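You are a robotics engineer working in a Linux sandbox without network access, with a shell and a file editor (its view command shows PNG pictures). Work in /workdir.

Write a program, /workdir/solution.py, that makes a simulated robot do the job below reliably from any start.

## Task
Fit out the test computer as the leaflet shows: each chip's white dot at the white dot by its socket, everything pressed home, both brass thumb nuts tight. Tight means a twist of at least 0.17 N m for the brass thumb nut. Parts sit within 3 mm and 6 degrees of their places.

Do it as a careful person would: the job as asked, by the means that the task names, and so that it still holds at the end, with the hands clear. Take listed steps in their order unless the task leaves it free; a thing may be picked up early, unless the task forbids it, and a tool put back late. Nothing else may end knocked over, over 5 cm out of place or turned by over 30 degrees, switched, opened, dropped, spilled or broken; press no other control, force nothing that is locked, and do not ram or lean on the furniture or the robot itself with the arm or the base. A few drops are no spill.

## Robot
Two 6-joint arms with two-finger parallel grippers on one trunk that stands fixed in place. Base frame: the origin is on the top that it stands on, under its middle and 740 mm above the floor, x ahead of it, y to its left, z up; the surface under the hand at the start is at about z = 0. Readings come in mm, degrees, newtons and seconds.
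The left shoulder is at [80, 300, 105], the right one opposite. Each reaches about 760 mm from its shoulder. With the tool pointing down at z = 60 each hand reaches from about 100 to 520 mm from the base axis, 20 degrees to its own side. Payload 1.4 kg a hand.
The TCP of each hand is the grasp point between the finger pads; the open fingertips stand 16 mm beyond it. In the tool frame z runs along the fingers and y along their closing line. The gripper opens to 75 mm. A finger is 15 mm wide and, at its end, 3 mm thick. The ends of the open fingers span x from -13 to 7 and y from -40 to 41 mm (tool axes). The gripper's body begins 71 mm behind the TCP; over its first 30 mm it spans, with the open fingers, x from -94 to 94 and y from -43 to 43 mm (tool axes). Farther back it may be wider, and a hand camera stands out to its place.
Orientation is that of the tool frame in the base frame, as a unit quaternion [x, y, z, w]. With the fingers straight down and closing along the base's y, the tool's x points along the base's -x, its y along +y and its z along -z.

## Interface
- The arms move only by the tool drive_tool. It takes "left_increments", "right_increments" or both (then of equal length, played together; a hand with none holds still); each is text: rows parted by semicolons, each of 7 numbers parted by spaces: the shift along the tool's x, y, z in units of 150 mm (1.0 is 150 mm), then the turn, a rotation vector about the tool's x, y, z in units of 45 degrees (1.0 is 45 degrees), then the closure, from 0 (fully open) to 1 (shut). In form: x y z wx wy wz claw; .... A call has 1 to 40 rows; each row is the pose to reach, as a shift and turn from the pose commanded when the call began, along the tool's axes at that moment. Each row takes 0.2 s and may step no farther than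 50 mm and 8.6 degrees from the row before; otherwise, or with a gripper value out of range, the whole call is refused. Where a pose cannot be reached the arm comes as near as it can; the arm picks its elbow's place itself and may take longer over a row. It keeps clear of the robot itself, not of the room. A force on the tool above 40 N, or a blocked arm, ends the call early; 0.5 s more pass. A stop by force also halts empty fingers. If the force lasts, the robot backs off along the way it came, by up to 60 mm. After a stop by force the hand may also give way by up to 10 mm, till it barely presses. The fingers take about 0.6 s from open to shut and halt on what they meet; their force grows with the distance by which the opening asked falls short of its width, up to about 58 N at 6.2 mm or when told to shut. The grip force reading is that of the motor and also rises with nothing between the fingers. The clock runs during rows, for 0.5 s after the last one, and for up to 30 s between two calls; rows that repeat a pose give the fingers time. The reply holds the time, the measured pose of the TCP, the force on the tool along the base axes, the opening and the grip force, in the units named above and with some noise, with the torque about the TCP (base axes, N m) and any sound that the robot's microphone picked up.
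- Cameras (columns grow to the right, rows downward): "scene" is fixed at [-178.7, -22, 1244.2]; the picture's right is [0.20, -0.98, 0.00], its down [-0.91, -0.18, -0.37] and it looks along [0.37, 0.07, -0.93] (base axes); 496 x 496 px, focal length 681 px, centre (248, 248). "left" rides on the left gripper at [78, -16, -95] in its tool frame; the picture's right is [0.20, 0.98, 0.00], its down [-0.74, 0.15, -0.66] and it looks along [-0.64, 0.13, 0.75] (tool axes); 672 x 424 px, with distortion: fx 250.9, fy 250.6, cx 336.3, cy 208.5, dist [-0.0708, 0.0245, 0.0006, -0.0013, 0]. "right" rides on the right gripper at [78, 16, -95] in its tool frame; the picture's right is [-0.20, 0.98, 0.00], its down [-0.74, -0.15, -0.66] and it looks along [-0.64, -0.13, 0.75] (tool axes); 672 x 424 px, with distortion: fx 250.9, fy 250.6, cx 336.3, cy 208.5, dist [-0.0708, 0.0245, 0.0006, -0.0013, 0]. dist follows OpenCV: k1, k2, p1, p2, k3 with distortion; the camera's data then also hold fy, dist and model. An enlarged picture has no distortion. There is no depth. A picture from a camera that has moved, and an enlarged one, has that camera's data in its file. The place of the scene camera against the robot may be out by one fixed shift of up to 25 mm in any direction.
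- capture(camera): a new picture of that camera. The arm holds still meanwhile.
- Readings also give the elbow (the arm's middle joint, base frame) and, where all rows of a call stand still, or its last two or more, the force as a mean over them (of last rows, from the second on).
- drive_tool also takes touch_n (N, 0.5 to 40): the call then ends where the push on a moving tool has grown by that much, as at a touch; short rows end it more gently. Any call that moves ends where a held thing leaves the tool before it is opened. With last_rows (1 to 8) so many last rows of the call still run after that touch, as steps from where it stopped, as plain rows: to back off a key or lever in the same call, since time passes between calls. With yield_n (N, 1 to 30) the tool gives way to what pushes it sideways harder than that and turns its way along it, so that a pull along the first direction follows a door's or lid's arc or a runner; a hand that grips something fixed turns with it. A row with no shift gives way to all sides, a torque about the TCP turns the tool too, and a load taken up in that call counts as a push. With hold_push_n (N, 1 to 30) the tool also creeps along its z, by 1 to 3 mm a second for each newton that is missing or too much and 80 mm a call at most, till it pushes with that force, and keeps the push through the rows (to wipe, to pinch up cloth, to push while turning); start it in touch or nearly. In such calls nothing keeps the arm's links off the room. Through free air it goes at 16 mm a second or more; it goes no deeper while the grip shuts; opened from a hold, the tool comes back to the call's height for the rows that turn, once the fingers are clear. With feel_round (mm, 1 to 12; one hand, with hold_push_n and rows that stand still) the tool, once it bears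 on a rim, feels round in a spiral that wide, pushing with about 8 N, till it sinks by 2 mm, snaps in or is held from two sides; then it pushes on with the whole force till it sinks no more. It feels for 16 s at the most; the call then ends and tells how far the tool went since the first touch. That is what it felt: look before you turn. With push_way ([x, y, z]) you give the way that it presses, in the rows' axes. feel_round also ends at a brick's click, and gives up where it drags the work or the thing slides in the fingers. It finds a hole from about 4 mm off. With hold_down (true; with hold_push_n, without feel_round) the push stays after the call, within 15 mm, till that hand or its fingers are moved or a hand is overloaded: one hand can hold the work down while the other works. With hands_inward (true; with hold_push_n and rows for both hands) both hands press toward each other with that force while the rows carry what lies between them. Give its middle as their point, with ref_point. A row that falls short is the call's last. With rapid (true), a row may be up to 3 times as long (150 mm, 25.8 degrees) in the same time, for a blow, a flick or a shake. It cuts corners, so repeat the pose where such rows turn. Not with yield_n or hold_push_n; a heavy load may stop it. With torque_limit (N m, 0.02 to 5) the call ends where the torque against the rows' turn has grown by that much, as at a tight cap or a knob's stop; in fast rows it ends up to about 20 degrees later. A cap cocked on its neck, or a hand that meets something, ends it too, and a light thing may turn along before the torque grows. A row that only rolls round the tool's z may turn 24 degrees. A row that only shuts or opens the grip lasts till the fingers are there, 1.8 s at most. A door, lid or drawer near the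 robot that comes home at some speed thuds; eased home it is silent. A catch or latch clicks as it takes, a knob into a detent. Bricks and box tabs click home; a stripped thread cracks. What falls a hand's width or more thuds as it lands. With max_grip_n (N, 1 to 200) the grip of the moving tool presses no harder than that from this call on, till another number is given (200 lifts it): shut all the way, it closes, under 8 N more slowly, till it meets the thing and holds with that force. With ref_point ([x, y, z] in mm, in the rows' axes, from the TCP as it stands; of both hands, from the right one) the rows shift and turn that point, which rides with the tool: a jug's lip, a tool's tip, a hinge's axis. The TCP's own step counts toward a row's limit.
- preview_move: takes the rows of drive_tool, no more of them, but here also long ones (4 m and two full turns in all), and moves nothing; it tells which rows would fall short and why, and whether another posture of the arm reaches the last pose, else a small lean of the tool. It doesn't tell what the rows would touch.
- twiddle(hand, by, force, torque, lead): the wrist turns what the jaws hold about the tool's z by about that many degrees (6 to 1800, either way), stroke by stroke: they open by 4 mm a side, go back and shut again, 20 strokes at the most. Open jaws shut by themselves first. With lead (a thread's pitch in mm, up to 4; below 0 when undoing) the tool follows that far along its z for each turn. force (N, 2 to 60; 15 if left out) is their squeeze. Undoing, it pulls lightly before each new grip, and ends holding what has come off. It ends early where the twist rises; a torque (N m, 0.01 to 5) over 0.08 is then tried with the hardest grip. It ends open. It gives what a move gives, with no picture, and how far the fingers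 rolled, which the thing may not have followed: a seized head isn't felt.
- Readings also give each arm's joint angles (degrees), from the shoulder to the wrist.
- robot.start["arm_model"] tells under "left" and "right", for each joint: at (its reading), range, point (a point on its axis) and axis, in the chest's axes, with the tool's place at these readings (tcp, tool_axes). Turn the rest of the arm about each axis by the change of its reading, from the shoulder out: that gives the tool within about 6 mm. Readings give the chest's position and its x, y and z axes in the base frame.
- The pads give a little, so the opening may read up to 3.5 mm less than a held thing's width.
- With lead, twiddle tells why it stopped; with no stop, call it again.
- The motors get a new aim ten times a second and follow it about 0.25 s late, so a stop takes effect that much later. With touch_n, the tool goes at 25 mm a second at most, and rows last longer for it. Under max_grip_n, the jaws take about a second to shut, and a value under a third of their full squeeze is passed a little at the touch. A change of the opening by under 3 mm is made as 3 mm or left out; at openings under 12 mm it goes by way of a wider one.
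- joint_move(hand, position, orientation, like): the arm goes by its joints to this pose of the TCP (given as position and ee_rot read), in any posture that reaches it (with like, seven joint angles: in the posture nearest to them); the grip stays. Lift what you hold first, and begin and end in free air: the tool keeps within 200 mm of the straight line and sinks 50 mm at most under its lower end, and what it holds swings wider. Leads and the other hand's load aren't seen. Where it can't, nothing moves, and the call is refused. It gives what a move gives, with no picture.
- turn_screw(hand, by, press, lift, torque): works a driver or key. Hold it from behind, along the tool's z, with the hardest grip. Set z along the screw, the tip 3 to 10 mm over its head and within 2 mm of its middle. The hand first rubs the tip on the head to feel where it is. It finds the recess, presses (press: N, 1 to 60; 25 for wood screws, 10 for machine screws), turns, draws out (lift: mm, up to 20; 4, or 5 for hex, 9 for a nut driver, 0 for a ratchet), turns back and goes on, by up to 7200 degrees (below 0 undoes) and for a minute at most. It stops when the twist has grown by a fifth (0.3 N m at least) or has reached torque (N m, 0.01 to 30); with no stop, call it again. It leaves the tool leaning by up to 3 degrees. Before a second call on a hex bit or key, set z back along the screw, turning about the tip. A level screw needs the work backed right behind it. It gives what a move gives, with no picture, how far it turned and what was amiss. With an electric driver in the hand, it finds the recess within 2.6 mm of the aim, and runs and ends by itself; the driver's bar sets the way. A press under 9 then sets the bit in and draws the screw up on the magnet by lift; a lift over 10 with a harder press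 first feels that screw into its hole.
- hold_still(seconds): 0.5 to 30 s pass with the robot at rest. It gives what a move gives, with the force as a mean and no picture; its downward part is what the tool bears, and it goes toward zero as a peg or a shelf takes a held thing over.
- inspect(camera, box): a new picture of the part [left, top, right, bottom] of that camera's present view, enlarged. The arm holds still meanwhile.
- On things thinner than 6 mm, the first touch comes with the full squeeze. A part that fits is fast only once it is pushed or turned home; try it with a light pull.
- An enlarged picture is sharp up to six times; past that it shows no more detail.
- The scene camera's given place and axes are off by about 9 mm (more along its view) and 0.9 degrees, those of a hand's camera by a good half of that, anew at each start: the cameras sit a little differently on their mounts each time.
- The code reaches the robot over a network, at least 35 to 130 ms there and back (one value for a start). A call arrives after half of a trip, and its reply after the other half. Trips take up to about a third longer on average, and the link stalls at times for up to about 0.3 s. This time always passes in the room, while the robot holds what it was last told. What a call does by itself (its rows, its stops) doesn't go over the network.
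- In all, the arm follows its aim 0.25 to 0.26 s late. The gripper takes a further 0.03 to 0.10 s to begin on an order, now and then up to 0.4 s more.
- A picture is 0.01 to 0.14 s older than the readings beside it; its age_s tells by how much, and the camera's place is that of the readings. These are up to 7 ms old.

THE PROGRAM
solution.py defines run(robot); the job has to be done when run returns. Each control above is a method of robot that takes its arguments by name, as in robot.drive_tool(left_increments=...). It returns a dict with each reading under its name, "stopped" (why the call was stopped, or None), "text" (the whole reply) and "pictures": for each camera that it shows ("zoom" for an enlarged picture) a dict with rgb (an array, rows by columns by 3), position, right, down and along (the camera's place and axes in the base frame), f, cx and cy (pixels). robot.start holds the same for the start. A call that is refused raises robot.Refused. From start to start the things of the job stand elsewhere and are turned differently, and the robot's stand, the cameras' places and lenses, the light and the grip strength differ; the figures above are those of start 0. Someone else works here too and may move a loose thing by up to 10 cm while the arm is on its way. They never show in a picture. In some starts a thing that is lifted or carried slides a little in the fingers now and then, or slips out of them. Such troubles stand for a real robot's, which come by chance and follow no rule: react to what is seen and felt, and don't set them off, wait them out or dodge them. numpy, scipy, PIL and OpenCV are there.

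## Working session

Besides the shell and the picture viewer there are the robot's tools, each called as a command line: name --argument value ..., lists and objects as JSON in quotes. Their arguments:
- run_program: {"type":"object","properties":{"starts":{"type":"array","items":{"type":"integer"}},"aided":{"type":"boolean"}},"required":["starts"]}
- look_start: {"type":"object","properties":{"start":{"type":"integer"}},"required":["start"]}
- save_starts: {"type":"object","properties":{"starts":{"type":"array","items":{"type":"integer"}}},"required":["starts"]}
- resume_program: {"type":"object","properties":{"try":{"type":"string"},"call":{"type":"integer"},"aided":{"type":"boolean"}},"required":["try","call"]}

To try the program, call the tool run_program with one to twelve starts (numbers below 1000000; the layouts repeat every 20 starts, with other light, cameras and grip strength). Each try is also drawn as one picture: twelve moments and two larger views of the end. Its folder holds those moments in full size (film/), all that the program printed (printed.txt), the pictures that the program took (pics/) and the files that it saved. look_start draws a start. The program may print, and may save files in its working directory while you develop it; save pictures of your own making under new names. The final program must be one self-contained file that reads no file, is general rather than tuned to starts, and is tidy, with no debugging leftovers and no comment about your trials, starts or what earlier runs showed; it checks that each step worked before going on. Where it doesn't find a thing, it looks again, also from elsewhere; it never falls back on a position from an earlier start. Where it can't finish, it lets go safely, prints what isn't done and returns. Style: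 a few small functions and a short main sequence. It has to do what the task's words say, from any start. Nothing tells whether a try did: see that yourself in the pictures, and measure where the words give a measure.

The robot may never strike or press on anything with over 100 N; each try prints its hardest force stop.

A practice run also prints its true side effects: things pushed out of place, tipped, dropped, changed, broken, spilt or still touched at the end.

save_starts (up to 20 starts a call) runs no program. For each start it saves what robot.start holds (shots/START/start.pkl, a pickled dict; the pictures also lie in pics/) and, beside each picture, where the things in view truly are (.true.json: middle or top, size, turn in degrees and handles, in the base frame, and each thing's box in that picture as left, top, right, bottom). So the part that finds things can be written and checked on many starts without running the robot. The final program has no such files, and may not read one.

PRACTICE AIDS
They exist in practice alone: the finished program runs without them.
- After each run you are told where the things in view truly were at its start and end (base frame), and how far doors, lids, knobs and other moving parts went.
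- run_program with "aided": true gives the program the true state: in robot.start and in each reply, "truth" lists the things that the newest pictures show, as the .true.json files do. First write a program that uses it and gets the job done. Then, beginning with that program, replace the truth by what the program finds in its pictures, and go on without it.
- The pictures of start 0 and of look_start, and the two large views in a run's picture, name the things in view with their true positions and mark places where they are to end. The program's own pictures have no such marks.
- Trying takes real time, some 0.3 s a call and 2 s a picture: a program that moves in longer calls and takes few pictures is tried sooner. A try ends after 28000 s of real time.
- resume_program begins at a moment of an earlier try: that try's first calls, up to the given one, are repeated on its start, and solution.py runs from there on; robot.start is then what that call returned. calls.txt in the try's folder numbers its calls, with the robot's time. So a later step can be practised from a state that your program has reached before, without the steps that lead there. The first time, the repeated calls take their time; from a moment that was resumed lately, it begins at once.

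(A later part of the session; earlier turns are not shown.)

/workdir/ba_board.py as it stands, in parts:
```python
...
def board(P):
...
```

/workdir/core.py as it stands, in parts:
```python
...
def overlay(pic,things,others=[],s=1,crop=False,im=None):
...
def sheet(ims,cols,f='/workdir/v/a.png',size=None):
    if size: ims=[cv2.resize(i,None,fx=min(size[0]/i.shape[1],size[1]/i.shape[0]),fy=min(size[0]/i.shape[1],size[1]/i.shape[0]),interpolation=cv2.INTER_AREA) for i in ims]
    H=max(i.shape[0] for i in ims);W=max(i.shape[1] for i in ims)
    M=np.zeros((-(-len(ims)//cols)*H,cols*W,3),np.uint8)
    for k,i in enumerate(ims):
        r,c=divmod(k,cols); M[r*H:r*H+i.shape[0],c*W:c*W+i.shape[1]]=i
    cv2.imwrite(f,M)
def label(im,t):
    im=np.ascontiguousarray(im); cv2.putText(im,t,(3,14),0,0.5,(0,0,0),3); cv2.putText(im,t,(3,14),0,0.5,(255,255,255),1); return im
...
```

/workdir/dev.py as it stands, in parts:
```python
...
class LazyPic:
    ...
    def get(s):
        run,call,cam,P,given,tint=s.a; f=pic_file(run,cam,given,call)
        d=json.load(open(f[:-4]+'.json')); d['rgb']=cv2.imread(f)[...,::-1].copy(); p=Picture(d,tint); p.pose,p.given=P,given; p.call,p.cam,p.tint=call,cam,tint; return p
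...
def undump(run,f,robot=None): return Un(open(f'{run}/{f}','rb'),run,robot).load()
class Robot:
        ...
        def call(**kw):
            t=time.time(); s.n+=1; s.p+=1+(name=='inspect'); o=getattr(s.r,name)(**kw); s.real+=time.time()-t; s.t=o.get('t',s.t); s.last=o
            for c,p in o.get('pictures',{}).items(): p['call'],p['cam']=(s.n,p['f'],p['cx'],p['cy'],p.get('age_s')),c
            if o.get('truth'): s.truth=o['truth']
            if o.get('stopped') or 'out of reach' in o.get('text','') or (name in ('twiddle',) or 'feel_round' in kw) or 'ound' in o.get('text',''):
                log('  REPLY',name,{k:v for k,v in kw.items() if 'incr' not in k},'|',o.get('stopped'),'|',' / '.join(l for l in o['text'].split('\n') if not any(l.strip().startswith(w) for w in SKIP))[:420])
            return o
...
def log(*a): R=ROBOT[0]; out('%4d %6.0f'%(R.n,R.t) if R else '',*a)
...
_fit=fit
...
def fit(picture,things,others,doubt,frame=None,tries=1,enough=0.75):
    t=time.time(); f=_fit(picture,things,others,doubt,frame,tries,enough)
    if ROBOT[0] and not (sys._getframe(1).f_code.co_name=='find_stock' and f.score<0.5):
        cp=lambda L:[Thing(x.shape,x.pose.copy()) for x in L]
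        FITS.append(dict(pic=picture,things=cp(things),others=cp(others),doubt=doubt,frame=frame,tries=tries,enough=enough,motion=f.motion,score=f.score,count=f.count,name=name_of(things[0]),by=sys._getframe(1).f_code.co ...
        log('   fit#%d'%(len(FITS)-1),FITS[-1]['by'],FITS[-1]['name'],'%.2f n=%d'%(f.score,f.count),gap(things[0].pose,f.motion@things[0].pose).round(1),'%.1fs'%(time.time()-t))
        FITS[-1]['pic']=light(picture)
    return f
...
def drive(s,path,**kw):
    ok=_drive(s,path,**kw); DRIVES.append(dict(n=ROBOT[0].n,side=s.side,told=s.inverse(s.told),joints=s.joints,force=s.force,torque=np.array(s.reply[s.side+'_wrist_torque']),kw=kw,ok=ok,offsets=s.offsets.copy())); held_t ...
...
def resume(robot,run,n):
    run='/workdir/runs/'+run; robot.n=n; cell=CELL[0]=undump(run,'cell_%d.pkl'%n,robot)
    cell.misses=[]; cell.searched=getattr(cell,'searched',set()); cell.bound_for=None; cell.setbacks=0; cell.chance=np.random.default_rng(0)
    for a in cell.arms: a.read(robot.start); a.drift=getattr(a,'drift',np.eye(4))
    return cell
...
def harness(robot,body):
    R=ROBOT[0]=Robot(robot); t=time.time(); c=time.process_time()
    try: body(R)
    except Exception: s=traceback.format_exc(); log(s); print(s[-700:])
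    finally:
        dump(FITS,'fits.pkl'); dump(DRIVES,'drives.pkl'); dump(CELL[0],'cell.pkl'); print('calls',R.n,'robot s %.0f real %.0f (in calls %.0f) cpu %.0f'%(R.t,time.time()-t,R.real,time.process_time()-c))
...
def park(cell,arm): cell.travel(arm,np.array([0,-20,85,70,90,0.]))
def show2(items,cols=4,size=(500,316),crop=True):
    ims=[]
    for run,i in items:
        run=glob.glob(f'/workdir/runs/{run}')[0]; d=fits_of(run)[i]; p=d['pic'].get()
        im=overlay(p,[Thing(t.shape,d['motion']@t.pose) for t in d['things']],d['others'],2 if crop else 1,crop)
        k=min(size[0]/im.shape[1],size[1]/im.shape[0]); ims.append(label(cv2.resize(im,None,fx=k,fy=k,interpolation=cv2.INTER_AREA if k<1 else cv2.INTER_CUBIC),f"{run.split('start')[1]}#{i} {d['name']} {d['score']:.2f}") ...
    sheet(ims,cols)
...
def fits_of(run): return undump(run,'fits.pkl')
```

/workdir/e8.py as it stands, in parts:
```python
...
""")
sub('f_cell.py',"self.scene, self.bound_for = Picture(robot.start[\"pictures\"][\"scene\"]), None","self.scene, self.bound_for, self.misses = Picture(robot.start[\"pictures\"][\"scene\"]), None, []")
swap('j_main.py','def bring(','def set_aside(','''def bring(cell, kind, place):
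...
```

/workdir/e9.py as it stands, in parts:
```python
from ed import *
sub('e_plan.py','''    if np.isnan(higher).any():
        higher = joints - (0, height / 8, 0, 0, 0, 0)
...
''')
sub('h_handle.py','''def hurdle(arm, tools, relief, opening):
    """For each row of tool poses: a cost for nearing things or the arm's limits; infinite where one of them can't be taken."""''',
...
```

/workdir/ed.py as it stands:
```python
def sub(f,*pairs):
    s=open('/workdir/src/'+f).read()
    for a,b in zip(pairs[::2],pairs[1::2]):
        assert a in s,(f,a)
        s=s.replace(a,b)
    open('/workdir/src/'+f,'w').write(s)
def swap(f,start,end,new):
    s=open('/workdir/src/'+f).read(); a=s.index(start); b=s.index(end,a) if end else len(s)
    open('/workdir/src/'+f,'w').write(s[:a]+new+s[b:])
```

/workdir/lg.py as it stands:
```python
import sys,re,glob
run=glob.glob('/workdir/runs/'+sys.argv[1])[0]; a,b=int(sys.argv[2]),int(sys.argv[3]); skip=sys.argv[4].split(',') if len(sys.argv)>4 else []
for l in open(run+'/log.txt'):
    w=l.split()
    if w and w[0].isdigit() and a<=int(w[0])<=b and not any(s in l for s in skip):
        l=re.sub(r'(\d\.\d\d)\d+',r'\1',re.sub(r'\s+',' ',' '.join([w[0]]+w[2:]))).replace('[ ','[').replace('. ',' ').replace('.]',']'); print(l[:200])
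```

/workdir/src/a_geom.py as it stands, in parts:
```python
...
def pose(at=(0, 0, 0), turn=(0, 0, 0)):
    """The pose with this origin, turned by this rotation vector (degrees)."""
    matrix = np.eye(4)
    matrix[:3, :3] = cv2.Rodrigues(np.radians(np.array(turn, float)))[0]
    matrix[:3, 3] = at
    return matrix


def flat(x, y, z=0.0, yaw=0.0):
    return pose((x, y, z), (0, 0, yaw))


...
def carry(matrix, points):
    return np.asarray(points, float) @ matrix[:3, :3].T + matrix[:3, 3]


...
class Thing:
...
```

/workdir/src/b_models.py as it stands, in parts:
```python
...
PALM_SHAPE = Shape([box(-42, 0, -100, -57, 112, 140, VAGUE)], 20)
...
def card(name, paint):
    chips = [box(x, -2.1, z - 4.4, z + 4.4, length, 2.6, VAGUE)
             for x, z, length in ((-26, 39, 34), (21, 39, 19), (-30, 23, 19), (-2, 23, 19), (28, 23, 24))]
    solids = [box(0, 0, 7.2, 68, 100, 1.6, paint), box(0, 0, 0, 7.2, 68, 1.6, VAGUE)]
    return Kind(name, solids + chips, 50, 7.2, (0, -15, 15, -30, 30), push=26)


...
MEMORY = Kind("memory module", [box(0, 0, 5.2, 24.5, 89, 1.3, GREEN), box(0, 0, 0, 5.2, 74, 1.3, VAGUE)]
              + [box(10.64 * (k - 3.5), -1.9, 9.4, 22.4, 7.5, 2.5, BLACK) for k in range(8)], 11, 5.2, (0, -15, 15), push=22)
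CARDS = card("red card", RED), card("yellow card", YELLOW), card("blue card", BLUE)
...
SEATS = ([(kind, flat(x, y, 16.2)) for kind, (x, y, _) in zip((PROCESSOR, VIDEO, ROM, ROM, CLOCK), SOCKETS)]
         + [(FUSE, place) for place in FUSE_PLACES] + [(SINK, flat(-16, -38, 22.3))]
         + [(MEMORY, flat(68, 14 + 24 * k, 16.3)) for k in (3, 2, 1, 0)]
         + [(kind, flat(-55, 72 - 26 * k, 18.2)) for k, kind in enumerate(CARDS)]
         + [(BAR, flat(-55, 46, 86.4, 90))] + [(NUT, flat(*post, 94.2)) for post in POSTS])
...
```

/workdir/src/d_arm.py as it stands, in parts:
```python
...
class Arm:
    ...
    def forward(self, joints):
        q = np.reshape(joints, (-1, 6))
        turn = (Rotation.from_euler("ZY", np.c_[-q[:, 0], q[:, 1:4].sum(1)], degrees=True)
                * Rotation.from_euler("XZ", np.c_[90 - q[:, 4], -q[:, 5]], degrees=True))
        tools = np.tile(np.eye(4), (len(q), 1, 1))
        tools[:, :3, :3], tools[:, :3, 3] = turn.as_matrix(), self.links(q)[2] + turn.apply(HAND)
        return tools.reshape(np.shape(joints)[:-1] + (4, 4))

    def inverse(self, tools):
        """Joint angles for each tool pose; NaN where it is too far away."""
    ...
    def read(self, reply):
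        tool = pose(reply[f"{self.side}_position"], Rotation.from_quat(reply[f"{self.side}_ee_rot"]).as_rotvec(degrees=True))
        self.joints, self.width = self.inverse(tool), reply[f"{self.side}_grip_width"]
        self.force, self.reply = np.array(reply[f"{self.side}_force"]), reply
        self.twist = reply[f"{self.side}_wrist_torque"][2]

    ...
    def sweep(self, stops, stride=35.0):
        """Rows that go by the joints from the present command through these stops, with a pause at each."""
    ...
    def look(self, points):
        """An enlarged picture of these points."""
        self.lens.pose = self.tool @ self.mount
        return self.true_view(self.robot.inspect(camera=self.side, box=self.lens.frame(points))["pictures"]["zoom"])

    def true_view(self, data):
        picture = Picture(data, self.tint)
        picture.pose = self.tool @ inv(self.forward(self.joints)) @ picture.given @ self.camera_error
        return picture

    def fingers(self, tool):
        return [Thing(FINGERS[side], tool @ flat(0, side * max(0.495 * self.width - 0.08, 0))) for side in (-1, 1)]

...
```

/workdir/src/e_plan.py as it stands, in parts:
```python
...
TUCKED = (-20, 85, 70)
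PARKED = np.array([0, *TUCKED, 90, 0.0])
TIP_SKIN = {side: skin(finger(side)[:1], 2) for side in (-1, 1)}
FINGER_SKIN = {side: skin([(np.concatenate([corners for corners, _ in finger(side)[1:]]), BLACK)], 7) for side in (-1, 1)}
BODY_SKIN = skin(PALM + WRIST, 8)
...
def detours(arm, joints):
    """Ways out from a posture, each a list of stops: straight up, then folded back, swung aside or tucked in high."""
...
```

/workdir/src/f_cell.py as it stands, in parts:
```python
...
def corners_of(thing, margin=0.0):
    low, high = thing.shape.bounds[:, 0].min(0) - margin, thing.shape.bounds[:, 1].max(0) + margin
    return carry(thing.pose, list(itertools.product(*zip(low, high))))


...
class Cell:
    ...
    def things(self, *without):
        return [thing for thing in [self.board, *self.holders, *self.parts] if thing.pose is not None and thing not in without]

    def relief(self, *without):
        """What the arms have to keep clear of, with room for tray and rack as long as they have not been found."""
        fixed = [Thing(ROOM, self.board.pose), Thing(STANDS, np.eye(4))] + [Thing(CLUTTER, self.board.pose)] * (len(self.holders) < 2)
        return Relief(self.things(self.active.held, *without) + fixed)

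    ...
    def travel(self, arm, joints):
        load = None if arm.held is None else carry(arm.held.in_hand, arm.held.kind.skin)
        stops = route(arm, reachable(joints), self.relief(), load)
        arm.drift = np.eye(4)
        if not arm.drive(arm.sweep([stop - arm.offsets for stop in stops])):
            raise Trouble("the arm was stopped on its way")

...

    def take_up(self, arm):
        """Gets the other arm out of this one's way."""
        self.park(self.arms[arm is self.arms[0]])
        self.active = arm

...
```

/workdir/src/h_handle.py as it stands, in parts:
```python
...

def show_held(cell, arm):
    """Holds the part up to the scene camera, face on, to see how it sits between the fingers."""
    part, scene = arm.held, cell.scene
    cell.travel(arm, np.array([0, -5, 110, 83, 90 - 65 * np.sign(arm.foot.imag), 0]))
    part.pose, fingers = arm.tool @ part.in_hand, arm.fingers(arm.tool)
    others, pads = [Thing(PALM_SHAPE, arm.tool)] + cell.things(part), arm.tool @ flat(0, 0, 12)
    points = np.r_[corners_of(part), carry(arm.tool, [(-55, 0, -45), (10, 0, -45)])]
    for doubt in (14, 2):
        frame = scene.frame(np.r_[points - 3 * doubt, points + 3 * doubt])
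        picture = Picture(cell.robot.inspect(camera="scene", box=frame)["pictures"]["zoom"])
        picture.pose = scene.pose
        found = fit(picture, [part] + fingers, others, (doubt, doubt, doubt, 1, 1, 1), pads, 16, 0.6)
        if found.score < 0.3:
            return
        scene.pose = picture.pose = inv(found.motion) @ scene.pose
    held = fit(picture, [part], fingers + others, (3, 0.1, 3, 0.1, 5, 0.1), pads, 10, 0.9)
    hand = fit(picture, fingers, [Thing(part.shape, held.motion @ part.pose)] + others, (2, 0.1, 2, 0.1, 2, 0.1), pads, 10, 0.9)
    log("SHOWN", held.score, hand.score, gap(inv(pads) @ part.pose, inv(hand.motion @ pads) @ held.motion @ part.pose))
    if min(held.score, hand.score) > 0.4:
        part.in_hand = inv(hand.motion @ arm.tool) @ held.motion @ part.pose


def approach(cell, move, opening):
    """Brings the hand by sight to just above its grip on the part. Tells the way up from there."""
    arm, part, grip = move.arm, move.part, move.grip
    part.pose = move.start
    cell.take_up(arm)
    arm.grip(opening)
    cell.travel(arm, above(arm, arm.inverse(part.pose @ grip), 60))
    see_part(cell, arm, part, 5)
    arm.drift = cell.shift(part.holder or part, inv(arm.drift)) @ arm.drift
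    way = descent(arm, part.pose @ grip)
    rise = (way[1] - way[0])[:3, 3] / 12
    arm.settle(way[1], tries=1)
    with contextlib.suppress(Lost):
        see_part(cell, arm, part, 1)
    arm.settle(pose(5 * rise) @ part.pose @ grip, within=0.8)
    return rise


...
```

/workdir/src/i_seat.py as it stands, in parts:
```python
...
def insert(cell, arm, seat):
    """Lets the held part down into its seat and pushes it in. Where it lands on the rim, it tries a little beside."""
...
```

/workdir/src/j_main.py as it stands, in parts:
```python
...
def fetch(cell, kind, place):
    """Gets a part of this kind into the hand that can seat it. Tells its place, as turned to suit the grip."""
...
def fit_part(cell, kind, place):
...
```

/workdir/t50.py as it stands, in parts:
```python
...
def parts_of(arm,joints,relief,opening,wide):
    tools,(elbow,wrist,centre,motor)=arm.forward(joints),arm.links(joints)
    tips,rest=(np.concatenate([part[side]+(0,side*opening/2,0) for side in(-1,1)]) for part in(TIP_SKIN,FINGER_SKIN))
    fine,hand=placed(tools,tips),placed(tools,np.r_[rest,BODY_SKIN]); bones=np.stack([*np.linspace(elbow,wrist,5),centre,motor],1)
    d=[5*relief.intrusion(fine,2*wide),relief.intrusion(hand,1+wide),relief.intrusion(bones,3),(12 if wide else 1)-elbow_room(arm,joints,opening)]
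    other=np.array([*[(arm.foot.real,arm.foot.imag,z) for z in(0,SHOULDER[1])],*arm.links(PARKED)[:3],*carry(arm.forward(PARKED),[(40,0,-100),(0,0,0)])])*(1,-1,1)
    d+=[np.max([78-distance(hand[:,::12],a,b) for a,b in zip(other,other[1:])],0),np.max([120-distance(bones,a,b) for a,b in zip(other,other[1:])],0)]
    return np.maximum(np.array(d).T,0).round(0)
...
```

```bash
cd /workdir && cat > e1.py <<'E'
from ed import *
swap('h_handle.py','def show_held(','def approach(','''def show_held(cell, arm):
    """Holds the part up to the other hand's camera, face on, to see how it sits between the fingers."""
    part, viewer, mirror = arm.held, cell.other(arm), (np.sign(arm.foot.imag), 1, 1, 1, 1, 1)
    cell.travel(arm, SHOWING * mirror)
    part.pose, fingers, pads = arm.tool @ part.in_hand, arm.fingers(arm.tool), arm.tool @ flat(0, 0, 12)
    picture = viewer.glance(WATCHING * mirror, np.r_[corners_of(part, 12), carry(arm.tool, [(-60, 0, -55), (20, 0, -55)])])
    others = [Thing(PALM_SHAPE, arm.tool)] + viewer.hand(picture) + cell.things(part)
    picture.pose = inv(fit(picture, [part] + fingers, others, (3, 3, 3, 0.7, 0.7, 0.7), pads, 10, 0.6).motion) @ picture.pose
    held = fit(picture, [part], fingers + others, (3, 0.1, 3, 0.1, 5, 0.1), pads, 10, 0.9)
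    hand = fit(picture, fingers, [Thing(part.shape, held.motion @ part.pose)] + others, (2, 0.1, 2, 0.1, 1, 0.1), pads, 10, 0.9)
    log("SHOWN", held.score, hand.score, gap(inv(pads) @ part.pose, inv(hand.motion @ pads) @ held.motion @ part.pose))
    if min(held.score, hand.score) > 0.4:
        part.in_hand = inv(hand.motion @ arm.tool) @ held.motion @ part.pose


''')
sub('e_plan.py','''PARKED = np.array([0, *TUCKED, 90, 0.0])
''','''PARKED = np.array([0, *TUCKED, 90, 0.0])
SHOWING, WATCHING = np.array([42, 15, 70, 80, 90, 0.0]), np.array([-45, -20, 85, 78, 90, 0.0])    # for the left arm to show, the right to watch
''')
sub('f_cell.py','''    def take_up(self, arm):
        """Gets the other arm out of this one's way."""
        self.park(self.arms[arm is self.arms[0]])''','''    def other(self, arm):
        return self.arms[arm is self.arms[0]]

    def take_up(self, arm):
        """Gets the other arm out of this one's way."""
        self.park(self.other(arm))''')
sub('d_arm.py','''    def true_view(self, data):''','''    def glance(self, joints, points):
        """An enlarged picture of these points from a posture nearby, to which the way is clear."""
        rest = self.inverse(self.told)
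        self.drive(self.sweep([joints - self.offsets]))
        picture = self.look(points)
        self.drive(self.sweep([rest]))
        return picture

    def true_view(self, data):''')
E
python e1.py; cat > solution.py <<'E'
import sys; sys.path.insert(0,'/workdir')
from dev import *
def body(robot):
    cell=resume(robot,'056_start9',492)
    for kind,place in SEATS[11:13]:
        cell.bound_for=fetch(cell,kind,place); arm=cell.active
        show_held(cell,arm); show_held(cell,arm)
        fit_part(cell,kind,place)
def run(robot): harness(robot,body)
E
sed -i 's/return Kind(name, solids + chips, 50, 7.2, (0, -15, 15, -30, 30), push=26)/return Kind(name, solids + chips, 50, 7.2, (0, -15, 15, -30, 30), push=26, home=2.5)/; s/11, 5.2, (0, -15, 15), push=22)/13, 5.2, (0, -15, 15), push=22, home=2.5)/' src/b_models.py
```

```text
(no output)
```

resume_program --try "runs/056_start9" --call 492 --aided true

```text
start 9: the program ran to its end; ended at 1080 s after 76 calls; force stops 0; side effects: none; picture: runs/059_start9/film.png
truly, at the start (base frame, mm): card clamp bar middle [466.0, 159.0, 4.0], turned 174.0 degrees; processor chip middle [240.0, 222.0, 16.0], turned -90.0 degrees; video chip middle [330.0, 263.0, 16.0], turned 90.0 degrees; test rom chip middle [240.0, 296.0, 16.0], turned 90.0 degrees; test rom chip middle [285.0, 289.0, 16.0], turned -90.0 degrees; clock chip middle [285.0, 221.0, 18.0], turned -90.0 degrees; heat sink middle [340.0, 380.0, 6.0], turned 10.0 degrees; blade fuse middle [363.0, 181.0, 3.0], turned -69.0 degrees; memory module middle [208.0, -200.0, 20.0], turned -102.0 degrees; memory module middle [235.0, -206.0, 20.0], turned -102.0 degrees; memory module middle [262.0, -211.0, 20.0], turned -102.0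 degrees; blue plug-in card middle [331.0, -225.0, 41.0], turned -102.0 degrees; yellow plug-in card middle [364.0, -232.0, 41.0], turned -102.0 degrees; red plug-in card middle [297.0, -219.0, 41.0], turned -102.0 degrees; brass thumb nut middle [456.0, -41.0, 7.0], turned 53.0 degrees; brass thumb nut middle [453.0, -93.0, 7.0], turned -10.0 degrees
truly, at the end (base frame, mm): card clamp bar middle [466.0, 159.0, 4.0], turned 174.0 degrees; processor chip middle [277.0, 118.0, 20.0], turned -90.0 degrees; clock chip middle [237.0, 122.0, 23.0], turned -89.0 degrees; heat sink middle [279.0, 42.0, 30.0], turned -90.0 degrees; blade fuse middle [239.0, 56.0, 26.0], turned 90.0 degrees; blade fuse middle [239.0, 14.0, 26.0], turned -90.0 degrees; memory module middle [328.0, -38.0, 29.0], turned -90.0 degrees; memory module middle [352.0, -38.0, 29.0], turned -90.0 degrees; memory module middle [376.0, -38.0, 29.0], turned -90.0 degrees; memory module middle [400.0, -38.0, 29.0], turned -90.0 degrees; blue plug-in card middle [331.0, -225.0, 41.0], turned -102.0 degrees; yellow plug-in card middle [364.0, -232.0, 41.0], turned -102.0 degrees; red plug-in card middle [386.0, 85.0, 52.0], turned -90.0 degrees; brass thumb nut middle [456.0, -41.0, 7.0], turned 53.0 degrees; test computer board middle [315.0, 30.0, 51.0], turned -90.0 degrees; leaflet middle [611.0, 60.0, 133.0], turned -90.0 degrees
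calls 568 robot s 1080 real 120 (in calls 100) cpu 20
```

```bash
cd /workdir && grep "show_held\|SHOWN\|pushed\|seen at\|Trace\|Error" runs/058_start9/log.txt | cut -c1-170 | head -50;  python -c "
from dev import *
F=fits_of('/workdir/runs/058_start9'); I=[i for i,f in enumerate(F) if f['by']=='show_held']
show2([('058_start9',i) for i in I[1:3]+I[7:9]],2,(760,480),False)"
```

```text
grep: runs/058_start9/log.txt: No such file or directory
Traceback (most recent call last):
  File "<string>", line 3, in <module>
    F=fits_of('/workdir/runs/058_start9'); I=[i for i,f in enumerate(F) if f['by']=='show_held']
  File "/workdir/dev.py", line 160, in fits_of
    def fits_of(run): return undump(run,'fits.pkl')
                             ~~~~~~^^^^^^^^^^^^^^^^
  File "/workdir/dev.py", line 51, in undump
    def undump(run,f,robot=None): return Un(open(f'{run}/{f}','rb'),run,robot).load()
                                            ~~~~^^^^^^^^^^^^^^^^^^^
FileNotFoundError: [Errno 2] No such file or directory: '/workdir/runs/058_start9/fits.pkl'
```

View /workdir/v/a.png

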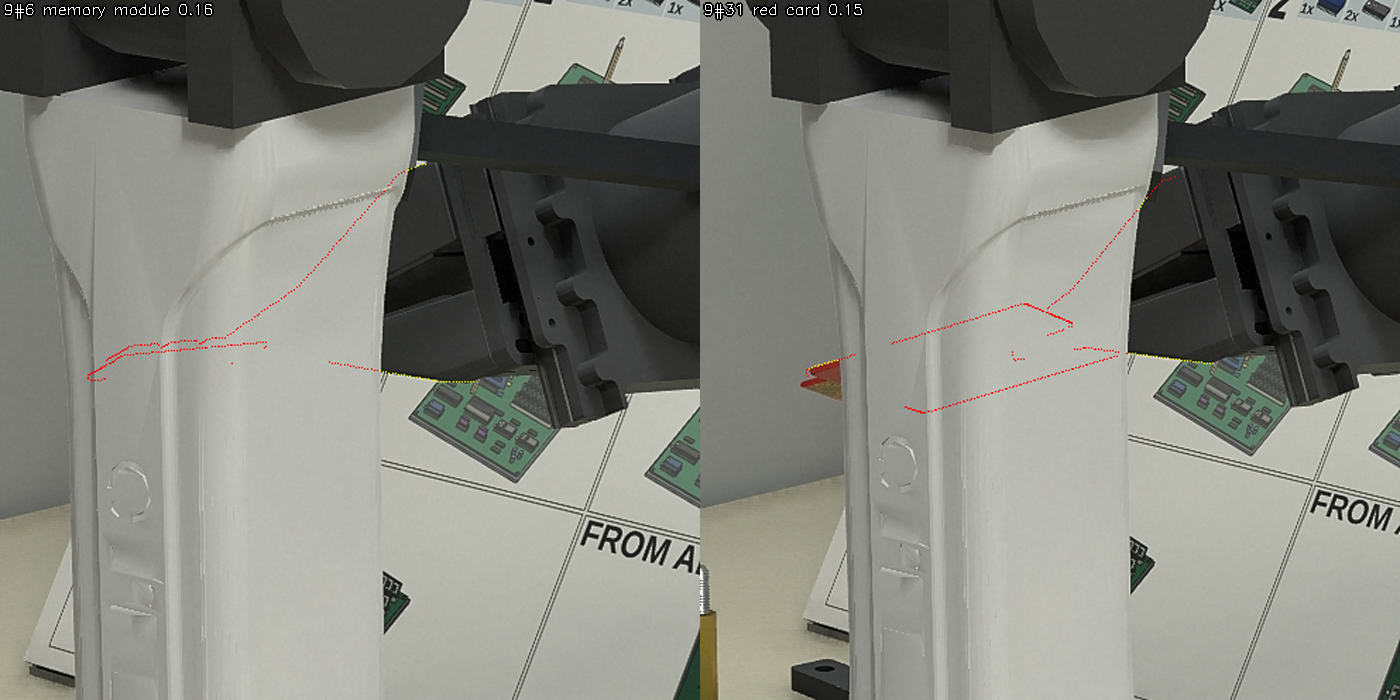

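```bash
cd /workdir && grep "show_held\|SHOWN\|pushed\|seen at\|Trace\|Error" runs/059_start9/log.txt | cut -c1-170 | head -50;  python -c "
from dev import *
F=fits_of('/workdir/runs/059_start9'); I=[i for i,f in enumerate(F) if f['by']=='show_held']
show2([('059_start9',i) for i in I[1:3]+I[7:9]],2,(760,480),False)"
```

```text
 506    958    fit#6 show_held memory module 0.61 n=154 [ 1.8  2.7 -1.3 -0.2  0.3 -0.6] 0.3s
 506    958    fit#7 show_held memory module 0.76 n=159 [-0.1 -0.1  0.3  0.4 -0.4  0. ] 0.4s
 506    958    fit#8 show_held FINGERS 0.77 n=65 [-0.4 -0.4 -2.5  0.6 -0.6  0. ] 0.4s
 506    958 SHOWN 0.7601128370851502 0.7705833333556074 [-0.87 -0.01 -2.48  0.01  0.26 -0.  ]
 510    965    fit#9 show_held memory module 0.64 n=153 [ 1.4  3.4 -3.3  0.5 -0.1 -0.1] 0.1s
 510    965    fit#10 show_held memory module 0.75 n=152 [-0. -0.  0. -0. -0.  0.] 0.5s
 510    965    fit#11 show_held FINGERS 0.74 n=65 [-0.  -0.  -0.1 -0.   0.   0. ] 0.4s
 510    965 SHOWN 0.7453795142205717 0.743945308488433 [ 0.   -0.01 -0.09  0.01 -0.04 -0.01]
 523    988 pushed 22 0.4713474775606223 [ 0.01  0.63 -0.01  0.62  0.03  0.17] [0.9 1.1 2.7]
 526    993 seen at seat 0.7713176860648598 -0.27040928676276627 [ 0.19  0.45 -0.46 -0.24  0.12 -0.07]
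 541   1020    fit#35 show_held red card 0.72 n=148 [ 3.7  2.8 -2.4 -0.9 -1.7 -0.4] 0.1s
 541   1020    fit#36 show_held red card 0.83 n=108 [-0.1 -0.1  0.4 -0.2  0.3 -0. ] 0.5s
 541   1020    fit#37 show_held FINGERS 0.81 n=82 [-0.5 -0.4 -0.2 -0.5  0.6 -0. ] 0.4s
 541   1020 SHOWN 0.8278226229847665 0.8147132711784059 [-1.42  0.01 -0.07  0.03 -0.44 -0.01]
 545   1026    fit#38 show_held red card 0.82 n=141 [ 1.5  1.4 -1.4 -1.3 -0.8  0.1] 0.1s
 545   1026    fit#39 show_held red card 0.88 n=110 [-0.   0.   0.1 -0.   0.1 -0. ] 0.5s
 545   1026    fit#40 show_held FINGERS 0.85 n=83 [-0.  -0.  -0.4 -0.1  0.1  0. ] 0.4s
 545   1026 SHOWN 0.8764569143891844 0.8479109450171258 [-0.29  0.02 -0.41 -0.   -0.11  0.  ]
 561   1060 pushed 26 1.8009329120206194 [-0.43 -0.31  1.09  0.85  0.77  0.46] [3.9 2.6 3.5]
 565   1075 pushed 33 1.861954091625992 [-0.42 -0.59  1.2   0.79  0.59  0.39] [4.9 4.6 5.8]
 568   1080 seen at seat 0.7484013124996489 1.6437243898322411 [-0.05  0.21  0.79  1.01  0.5   0.06]
```

View /workdir/v/a.png

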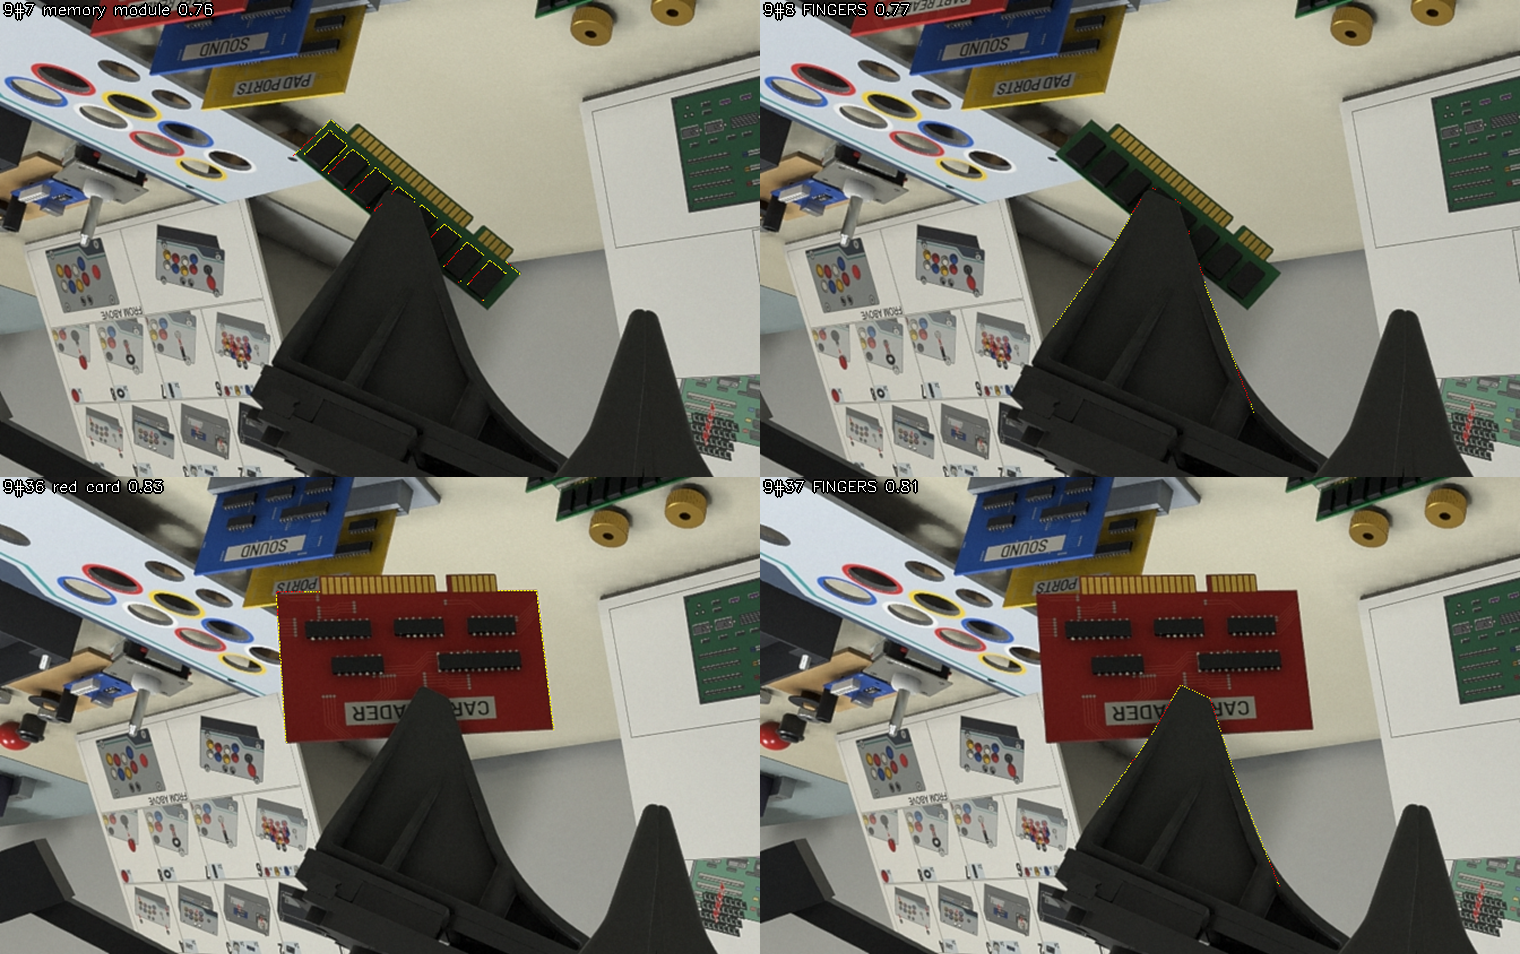

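```bash
cd /workdir && python lg.py 056_start19 388 420 fit#,held | head -12; cat > t53.py <<'E'
exec(open('t50.py').read().split('for run,n')[0])
cell=undump('runs/056_start19','cell.pkl'); arm=cell.arms[0]; relief=cell.relief(); print(cell.board.pose[:3,3],arm.held.kind.name)
load=carry(arm.held.in_hand,arm.held.kind.skin)
for name,J in (('start',[-80.3,-8.2,137.8,12.6,96.9,7.3]),('goal',[-27.3,-15.4,131.3,63.4,80,94.4])):
        J=np.array(J); print(name,arm.forward(J)[:3,3])
        for way in detours(arm,J)[::1]:
            W=[J,*way]; P=np.concatenate([np.linspace(a,b,12) for a,b in zip(W,W[1:])]); far=norm(arm.forward(P)[:,:3,3]-arm.forward(J)[:3,3],axis=1)>45
            print('   ',way[-1].round(0),parts_of(arm,P[~far],relief,18,0).max(0),parts_of(arm,P[far],relief,18,1).max(0) if far.any() else '')
E
python t53.py; python - <<'E'
import json,glob
import re
L=open('/workdir/runs/056_start11/log.txt').read().split('\n')
print([l[:150] for l in L if 'TROUBLE' in l][:3])
E
grep -n "fit_holder RACK\|sight RACK" runs/056_start11/log.txt | awk '$2>672' | cut -c1-130 | head -12
```

```text
388 seen at seat 0.91 -0.23 [0.07 0.21 -0.25 -0.83 -0.62 0.01]
388 CHECKPOINT
388 STEP 6 fuse
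388 MOVE fuse left True grip 4.46 [102.76 621.69 -0.07 0.44 -0.02 90.54] [92.06 -353.57] tilt -38.00 [-4.33 0 17.22]
397 gripped [-3.58 -0 -0.58 0 -0.99 -0 ] 17.8
398 NO ROUTE left [-80.3 -8.2 137.83 12.63 96.9 7.32] [-27.29 -15.43 131.26 63.41 80.03 94.38]
398 TROUBLE Trouble('there is no clear way')
399 NO ROUTE left [-80.26 -10.43 134.04 18.81 96.9 7.37] [-53.51 50.23 76.78 86.62 126.83 -42.02]
399 NO ROUTE left [-80.26 -10.43 134.04 18.81 96.9 7.37] [-53.51 50.23 76.78 86.62 126.83 -42.02]
399 TROUBLE Trouble('there is no clear way')
400 NO ROUTE left [-80.21 -12.38 130.24 24.6 96.9 7.34] [-53.51 50.23 76.78 86.62 126.83 -42.02]
400 NO ROUTE left [-80.21 -12.38 130.24 24.6 96.9 7.34] [-53.51 50.23 76.78 86.62 126.83 -42.02]
[270.35 286.23   0.  ] fuse
start [ 99.99 619.42  40.18]
    [-80.  -8. 138.  13.  97.   7.] [0. 0. 0. 0. 0. 0.] 
    [-80. -20. 138.  13.  97.   7.] [0. 0. 0. 0. 0. 0.] [0. 0. 0. 0. 0. 0.]
    [-80. -20.  85.  70.  97.   7.] [0. 0. 0. 0. 0. 0.] [0. 0. 0. 0. 0. 0.]
    [-80. -11. 134.  19.  97.   7.] [0. 0. 0. 0. 0. 0.] 
    [-80. -23. 134.  19.  97.   7.] [0. 0. 0. 0. 0. 0.] [0. 0. 0. 0. 0. 0.]
    [-80. -20.  85.  70.  97.   7.] [0. 0. 0. 0. 0. 0.] [0. 0. 0. 0. 0. 0.]
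    [-80. -13. 127.  28.  97.   7.] [0. 0. 0. 0. 0. 0.] [0. 0. 0. 0. 0. 0.]
    [-80. -25. 127.  28.  97.   7.] [0. 0. 0. 0. 0. 0.] [0. 0. 0. 0. 0. 0.]
    [-80. -20.  85.  70.  97.   7.] [0. 0. 0. 0. 0. 0.] [0. 0. 0. 0. 0. 0.]
    [-80. -14. 116.  40.  97.   7.] [0. 0. 0. 0. 0. 0.] [0. 0. 0. 0. 0. 0.]
    [-80. -26. 116.  40.  97.   7.] [0. 0. 0. 0. 0. 0.] [0. 0. 0. 0. 0. 0.]
    [-80. -20.  85.  70.  97.   7.] [0. 0. 0. 0. 0. 0.] [0. 0. 0. 0. 0. 0.]
    [-105.  -20.   85.   70.   97.    7.] [0. 0. 0. 0. 0. 0.] [0. 0. 0. 0. 0. 0.]
    [-55. -20.  85.  70.  97.   7.] [0. 0. 0. 0. 0. 0.] [0. 0. 0. 0. 0. 0.]
    [-80. -20.  85.  70.  90.   0.] [0. 0. 0. 0. 0. 0.] [0. 0. 0. 0. 0. 0.]
goal [273.19 328.9   76.5 ]
    [-27. -15. 131.  63.  80.  94.] [0. 0. 0. 0. 0. 0.] 
    [-27. -27. 131.  63.  80.  94.] [0. 0. 0. 0. 0. 0.] 
    [-27. -20.  85.  70.  80.  94.] [0. 0. 0. 0. 0. 0.] [0. 0. 0. 0. 0. 0.]
    [-27. -16. 126.  69.  80.  94.] [0. 0. 0. 0. 0. 0.] 
    [-27. -28. 126.  69.  80.  94.] [0. 0. 0. 0. 0. 0.] [36.  0.  0.  0.  0.  0.]
    [-27. -20.  85.  70.  80.  94.] [0. 0. 0. 0. 0. 0.] [46.  0.  0.  0.  0.  0.]
    [-27. -17. 118.  77.  80.  94.] [0. 0. 0. 0. 0. 0.] [16.  0.  0.  0.  0.  0.]
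    [-27. -29. 118.  77.  80.  94.] [0. 0. 0. 0. 0. 0.] [16.  0.  0.  0.  0.  0.]
    [-27. -20.  85.  70.  80.  94.] [0. 0. 0. 0. 0. 0.] [16.  0.  0.  0.  0.  0.]
    [-27. -15. 106.  86.  80.  94.] [16.  3.  0.  0.  0.  0.] [11.  0.  0.  0.  0.  0.]
    [-27. -27. 106.  86.  80.  94.] [16.  3.  0.  0.  0.  0.] [11.  0.  0.  0.  0.  0.]
    [-27. -20.  85.  70.  80.  94.] [16.  3.  0.  0.  0.  0.] [11.  0.  0.  0.  0.  0.]
    [-52. -20.  85.  70.  80.  94.] [16.  3.  0.  0.  0.  0.] [11.  0.  0.  0.  0.  0.]
    [ -2. -20.  85.  70.  80.  94.] [16.  3.  0.  0.  0.  0.] [11.  0.  0.  0.  0.  0.]
    [-27. -20.  85.  70.  90.   0.] [16.  3.  0.  0.  0.  0.] [11.  0.  0.  0.  0.  0.]
[" 511   1032 TROUBLE Lost('the memory module is not where it was')", ' 594   1194 TROUBLE Trouble("the memory module can\'t be lined up")', " 675   1345 TROUBLE Lost('the board, tray or rack is not where it was')"]
963: 675   1345    fit#450 sight RACK 0.06 n=176 [ 4.7  3.4  0.1  0.  -0.   0.9] 0.6s
968: 680   1356    fit#452 fit_holder RACK 0.16 n=277 [ 7.6 -1.3  0.  -0.  -0.  12.8] 0.9s
976: 687   1383    fit#456 fit_holder RACK 0.56 n=241 [ 8.5 -3.4  0.1  0.   0.  -1.8] 0.8s
983: 693   1395    fit#460 fit_holder RACK 0.34 n=221 [14.8 -5.7 -0.1  0.   0.   6.6] 0.9s
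994: 703   1417    fit#466 fit_holder RACK 0.17 n=325 [-8.7 -2.7 -0.  -0.   0.   1.1] 0.9s
998: 706   1421    fit#468 fit_holder RACK 0.42 n=291 [ 6.3 -3.   0.1  0.  -0.   0.9] 1.1s
1020: 726   1481    fit#478 fit_holder RACK 0.23 n=185 [ 0.6  7.4 -0.   0.  -0.   7.7] 0.9s
1024: 729   1485    fit#480 fit_holder RACK 0.60 n=227 [ 9.  -1.1  0.   0.   0.1 -1.7] 0.9s
1028: 732   1494    fit#482 fit_holder RACK 0.17 n=291 [10.7 -1.2 -0.1 -0.   0.  11.4] 1.1s
1042: 745   1518    fit#490 fit_holder RACK 0.38 n=135 [-12.7  13.4   0.   -0.   -0.   13. ] 1.4s
1049: 751   1530    fit#494 fit_holder RACK 0.44 n=202 [ -4.5 -14.1  -0.    0.   -0.   10.9] 1.1s
1057: 758   1551    fit#498 fit_holder RACK 0.19 n=121 [13.5 12.7 -0.1 -0.  -0.   7.4] 0.9s
```

```bash
cd /workdir && cat > t54.py <<'E'
from dev import *
from dev import _fit
F=fits_of('/workdir/runs/056_start11'); ims=[]
for i in (456,480):
    d=F[i]; p=d['pic'].get(); print(gap(np.eye(4),d['things'][0].pose))
    th=[Thing(t.shape,d['motion']@t.pose) for t in d['things']]
    r=_fit(p,th,d['others'],(4,4,5,3,3,2),None,10,0.8); print(r.score,r.count,gap(np.eye(4),r.motion@th[0].pose), (r.motion@th[0].pose)[2,:3])
    ims.append(label(overlay(p,[Thing(t.shape,r.motion@t.pose) for t in th],d['others']),'%.2f'%r.score))
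sheet(ims,2)
E
python t54.py
```

```text
[306.54  13.77   0.    -0.    -0.   -92.73]
0.9338864008966523 271 [312.47  15.02  14.27   3.1    7.24 -93.02] [-0.11 -0.05  0.99]
[306.62  11.78   0.    -0.    -0.   -92.73]
0.9352968188154264 258 [313.02  15.06  13.99   2.87   7.18 -92.92] [-0.11 -0.05  0.99]
```

View /workdir/v/a.png

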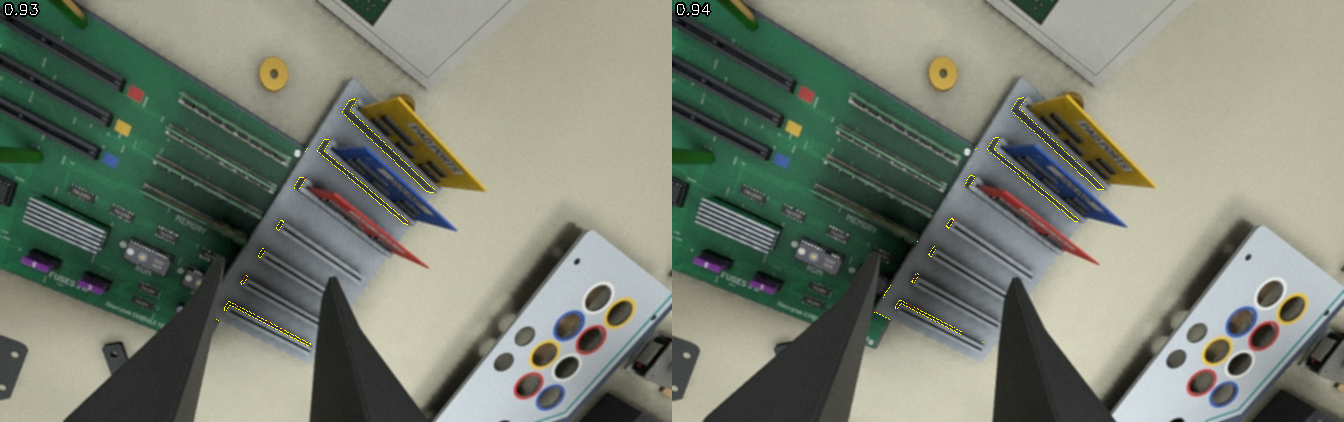

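```bash
cd /workdir && python summ.py 056_start11 | tail -6 | cut -c1-300; python lg.py 056_start11 495 676 "BOARD,see_held,miss,held ,see_part,see_seated,find_stock,score,candidate" | cut -c1-150 | head -60
```

```text
413 #7 heat L t-10 SLID.. s-0.1(0.66) s0.1(0.75)
443 #8 memor L t-0 SLID... p22=-0.5 s0.7(0.62)
470 #9 memor L t-0... p22=1.0 p29=0.8 s0.5(0.67)
501 #10 memor L t-0 !!@511 Lost('the memory module is not where it was') look look L t-10... p22=0.7 s0.3(0.60)
545 #11 memor L t-0....... !!@594 Trouble("the memory module can't be lined up")... p22=7.2 p29=6.2. p22=7.3 SLID p29=6.5... p22=6.4 p29=5.9.. p22=5.0 p29=5.0.... p22=-0.5 s0.5(0.57)
672 #12 red L t-10 !!@675 Lost('the board, tray or rack is not where it was') look look look look look look look look look look look look look NOROUTE@711 NOROUTE@711 NOROUTE@711 look look look look !!@721 Trouble('no red card is in sight') look look look look look look look look look look look look
495 pushed 22 0.95 [0.54 0.17 0.73 0.38 -2.16 0.13] [0.9 -1.5 1.9]
498 pushed 29 0.84 [0.58 0.17 0.71 0.26 -2.26 0.09] [-0.3 1.3 3.5]
501 seen at seat 0.67 0.48 [0.46 -0.13 0.38 -0.08 -1.31 0.01]
501 CHECKPOINT
501 STEP 10 memory module
501 MOVE memory module left True grip 0.98 [225.14 -63.75 7.51 1.34 -1.74 -105.41] [75.04 187.36] tilt -1.40e-14 [1 -1.25 27 ]
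504 fit#319 sight RACK 0.99 n=186 [0.5 -0.4 0.4 0.1 -0 -0 ] 0.1s
506 fit#321 sight RACK 0.94 n=272 [0.5 -0 0.1 -0.2 0 0.1] 0.1s
510 fit#323 sight RACK 0.96 n=379 [-0.5 -0.4 0.1 0 -0 -0.1] 0.1s
511 gripped [1.5 -0 1.24 0 0.23 -0 ] 7.6
511 TROUBLE Lost('the memory module is not where it was')
514 LOOKOUT left [40 0 90 83 70 100]
516 fit#326 fit_holder RACK 0.91 n=246 [1.4 0.6 1 -0.1 -0.3 0 ] 0.1s
517 LOOKOUT left [80 0 90 83 110 -100]
519 fit#329 fit_holder RACK 1.00 n=217 [-0.4 0.3 0.1 -0 -0.1 -0.1] 0.1s
519 FOUND memory module stock [0.32 -39.16 7.49 2.3 0.01 0.04]
519 MOVE memory module left True grip 2.56 [253.59 -70.59 7.5 1 -1.29 -105.6 ] [46.58 194.2 ] tilt -10.00 [0.57 -1.25 27.97]
522 fit#333 sight RACK 0.98 n=306 [0.4 -1 0.2 -0.2 0.1 0.3] 0.1s
524 fit#335 sight RACK 0.95 n=452 [-1.6 -0.9 0.1 0.1 0.2 -0.2] 0.1s
527 fit#337 sight RACK 0.91 n=450 [-0.4 -0.3 -0 0.1 -0 -0 ] 0.1s
528 gripped [1.01 0 0.1 -0 0.15 -0 ] 2.7
542 pushed 22 0.67 [0.36 -0.1 0.64 0.04 -2.03 0.09] [-1.9 1.1 4.3]
545 seen at seat 0.60 0.30 [0.38 -0.18 0.2 0.19 -1.59 0.01]
545 CHECKPOINT
545 STEP 11 memory module
545 MOVE memory module left True grip 8.96 [226.54 -64.46 7.49 1.62 -2.11 -105.26] [49.65 187.12] tilt -1.40e-14 [1 -1.25 27 ]
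548 fit#353 sight RACK 1.00 n=206 [-1.1 0.4 0.2 0.2 -0 -0.2] 0.1s
550 fit#355 sight RACK 0.95 n=302 [-0.6 -0.7 0.2 -0.3 0 -0.1] 0.1s
554 fit#357 sight RACK 0.97 n=385 [-0.1 -0.3 0.2 -0 -0 -0 ] 0.1s
555 gripped [1.05 -0 0.48 0 0.2 -0 ] 3.1
594 TROUBLE Trouble("the memory module can't be lined up")
608 pushed 22 7.16 [0.05 0.51 6.67 -0.62 -0.14 0.5 ] [-3.1 1.6 5.6]
611 pushed 29 6.24 [0.18 0.21 5.79 -0.58 -0.27 0.55] [1.9 1.2 7.8]
617 pushed 22 7.31 [-0.01 -0.14 6.98 -0.42 -0.07 0.51] [-1 1.7 5.6]
620 SLID 0.59 0.74
620 pushed 29 6.49 [0.28 -1.63 4.64 -2.38 -0.4 0.04] [-0.3 2.1 5.3]
633 pushed 22 6.39 [0.35 -1.16 5.76 -0.74 -1.84 0.37] [-2.8 2.9 4.7]
636 pushed 29 5.89 [0.35 -1.73 5.12 -0.96 -0.91 0.48] [-1 1.3 3.8]
647 pushed 22 4.97 [-1.09 0.21 4.97 0.07 -1.74 0.6 ] [0.8 -1.1 5.5]
650 pushed 29 4.95 [-1.09 0.24 4.87 0.2 -1.86 0.34] [0.3 -1 5.3]
669 pushed 22 -0.50 [0.41 -0.41 -0.58 0.12 -0.61 0.14] [0 0.8 2.8]
672 seen at seat 0.57 0.45 [-0.03 0.02 0.41 0.12 -1.68 -0.13]
672 CHECKPOINT
672 STEP 12 red card
672 MOVE red card left True grip 2.34 [287.52 -81.08 7.51 0.67 -0.88 -105.08] [41.76 328.94] tilt -10.00 [0.57 0 66.97]
675 fit#450 sight RACK 0.06 n=176 [4.7 3.4 0.1 0 -0 0.9] 0.6s
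675 TROUBLE Lost('the board, tray or rack is not where it was')
```

```bash
cd /workdir && python lg.py 056_start11 555 566 | cut -c1-150 | head -14; python -c "
from dev import *
F=fits_of('/workdir/runs/056_start11')
I=[357]+[i for i,f in enumerate(F) if f['by']=='sight' and i>358 and i<450]
print([(i,F[i]['pic'].call[0]) for i in I][:40])
show2([('056_start11',i) for i in [I[0],I[1],I[9],I[-1]]],2,(672,424),False)"
```

```text
555 gripped [1.05 -0 0.48 0 0.2 -0 ] 3.1
556 held [-2 -8 -1] tilt 3 est 3 w 2.7 F [-0.1 2 -3.1]
557 held [-0 -16 2] tilt 21 est 20 w 2.7 F [-6 -14.9 5.6]
558 fit#359 sight BOARD 0.50 n=513 [0.2 -1.8 -0.7 -0 0.3 0.4] 1.3s
558 fit#360 see_held memory module 0.55 n=135 [0.1 0.1 -0.1 -0.1 -0.1 -0.6] 0.2s
558 fit#361 see_held memory module 0.56 n=133 [0.2 -0.4 0.5 -2 -0.1 -0.6] 0.6s
558 miss [8.55 91.29 -23.76 19.63 -0.85 6.31] in hand [0.14 0.09 -0.14 -0.12 -0.14 -0.62]
559 held [1 -16 2] tilt 22 est 20 w 2.8 F [-8.5 -10.3 8 ]
560 held [1 -17 4] tilt 22 est 20 w 2.8 F [-9.4 -14.7 14 ]
561 held [1 -17 4] tilt 22 est 21 w 2.8 F [-7.6 -13.8 14.2]
562 held [1 -16 4] tilt 23 est 21 w 2.8 F [-7.9 -13.2 13.6]
563 fit#362 sight BOARD 0.47 n=558 [-1.3 0.1 -1.3 0.3 0.2 0.3] 1.4s
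563 fit#363 see_held memory module 0.44 n=144 [0.5 -0 -0 -0.1 -0.4 -1.1] 0.2s
563 fit#364 see_held memory module 0.53 n=135 [0.7 -0.7 0.5 -2.4 -0.6 -0.7] 0.6s
[(357, 554), (359, 558), (362, 563), (365, 568), (368, 573), (371, 578), (374, 583), (377, 588), (378, 589), (379, 590), (382, 597), (385, 602), (388, 604), (391, 608), (394, 611), (397, 613), (400, 617), (403, 620), (406, 622), (409, 627), (412, 629), (415, 633), (418, 636), (421, 638), (424, 643), (427, 647), (430, 650), (433, 652), (436, 657), (439, 662), (442, 665), (445, 669), (448, 672)]
```

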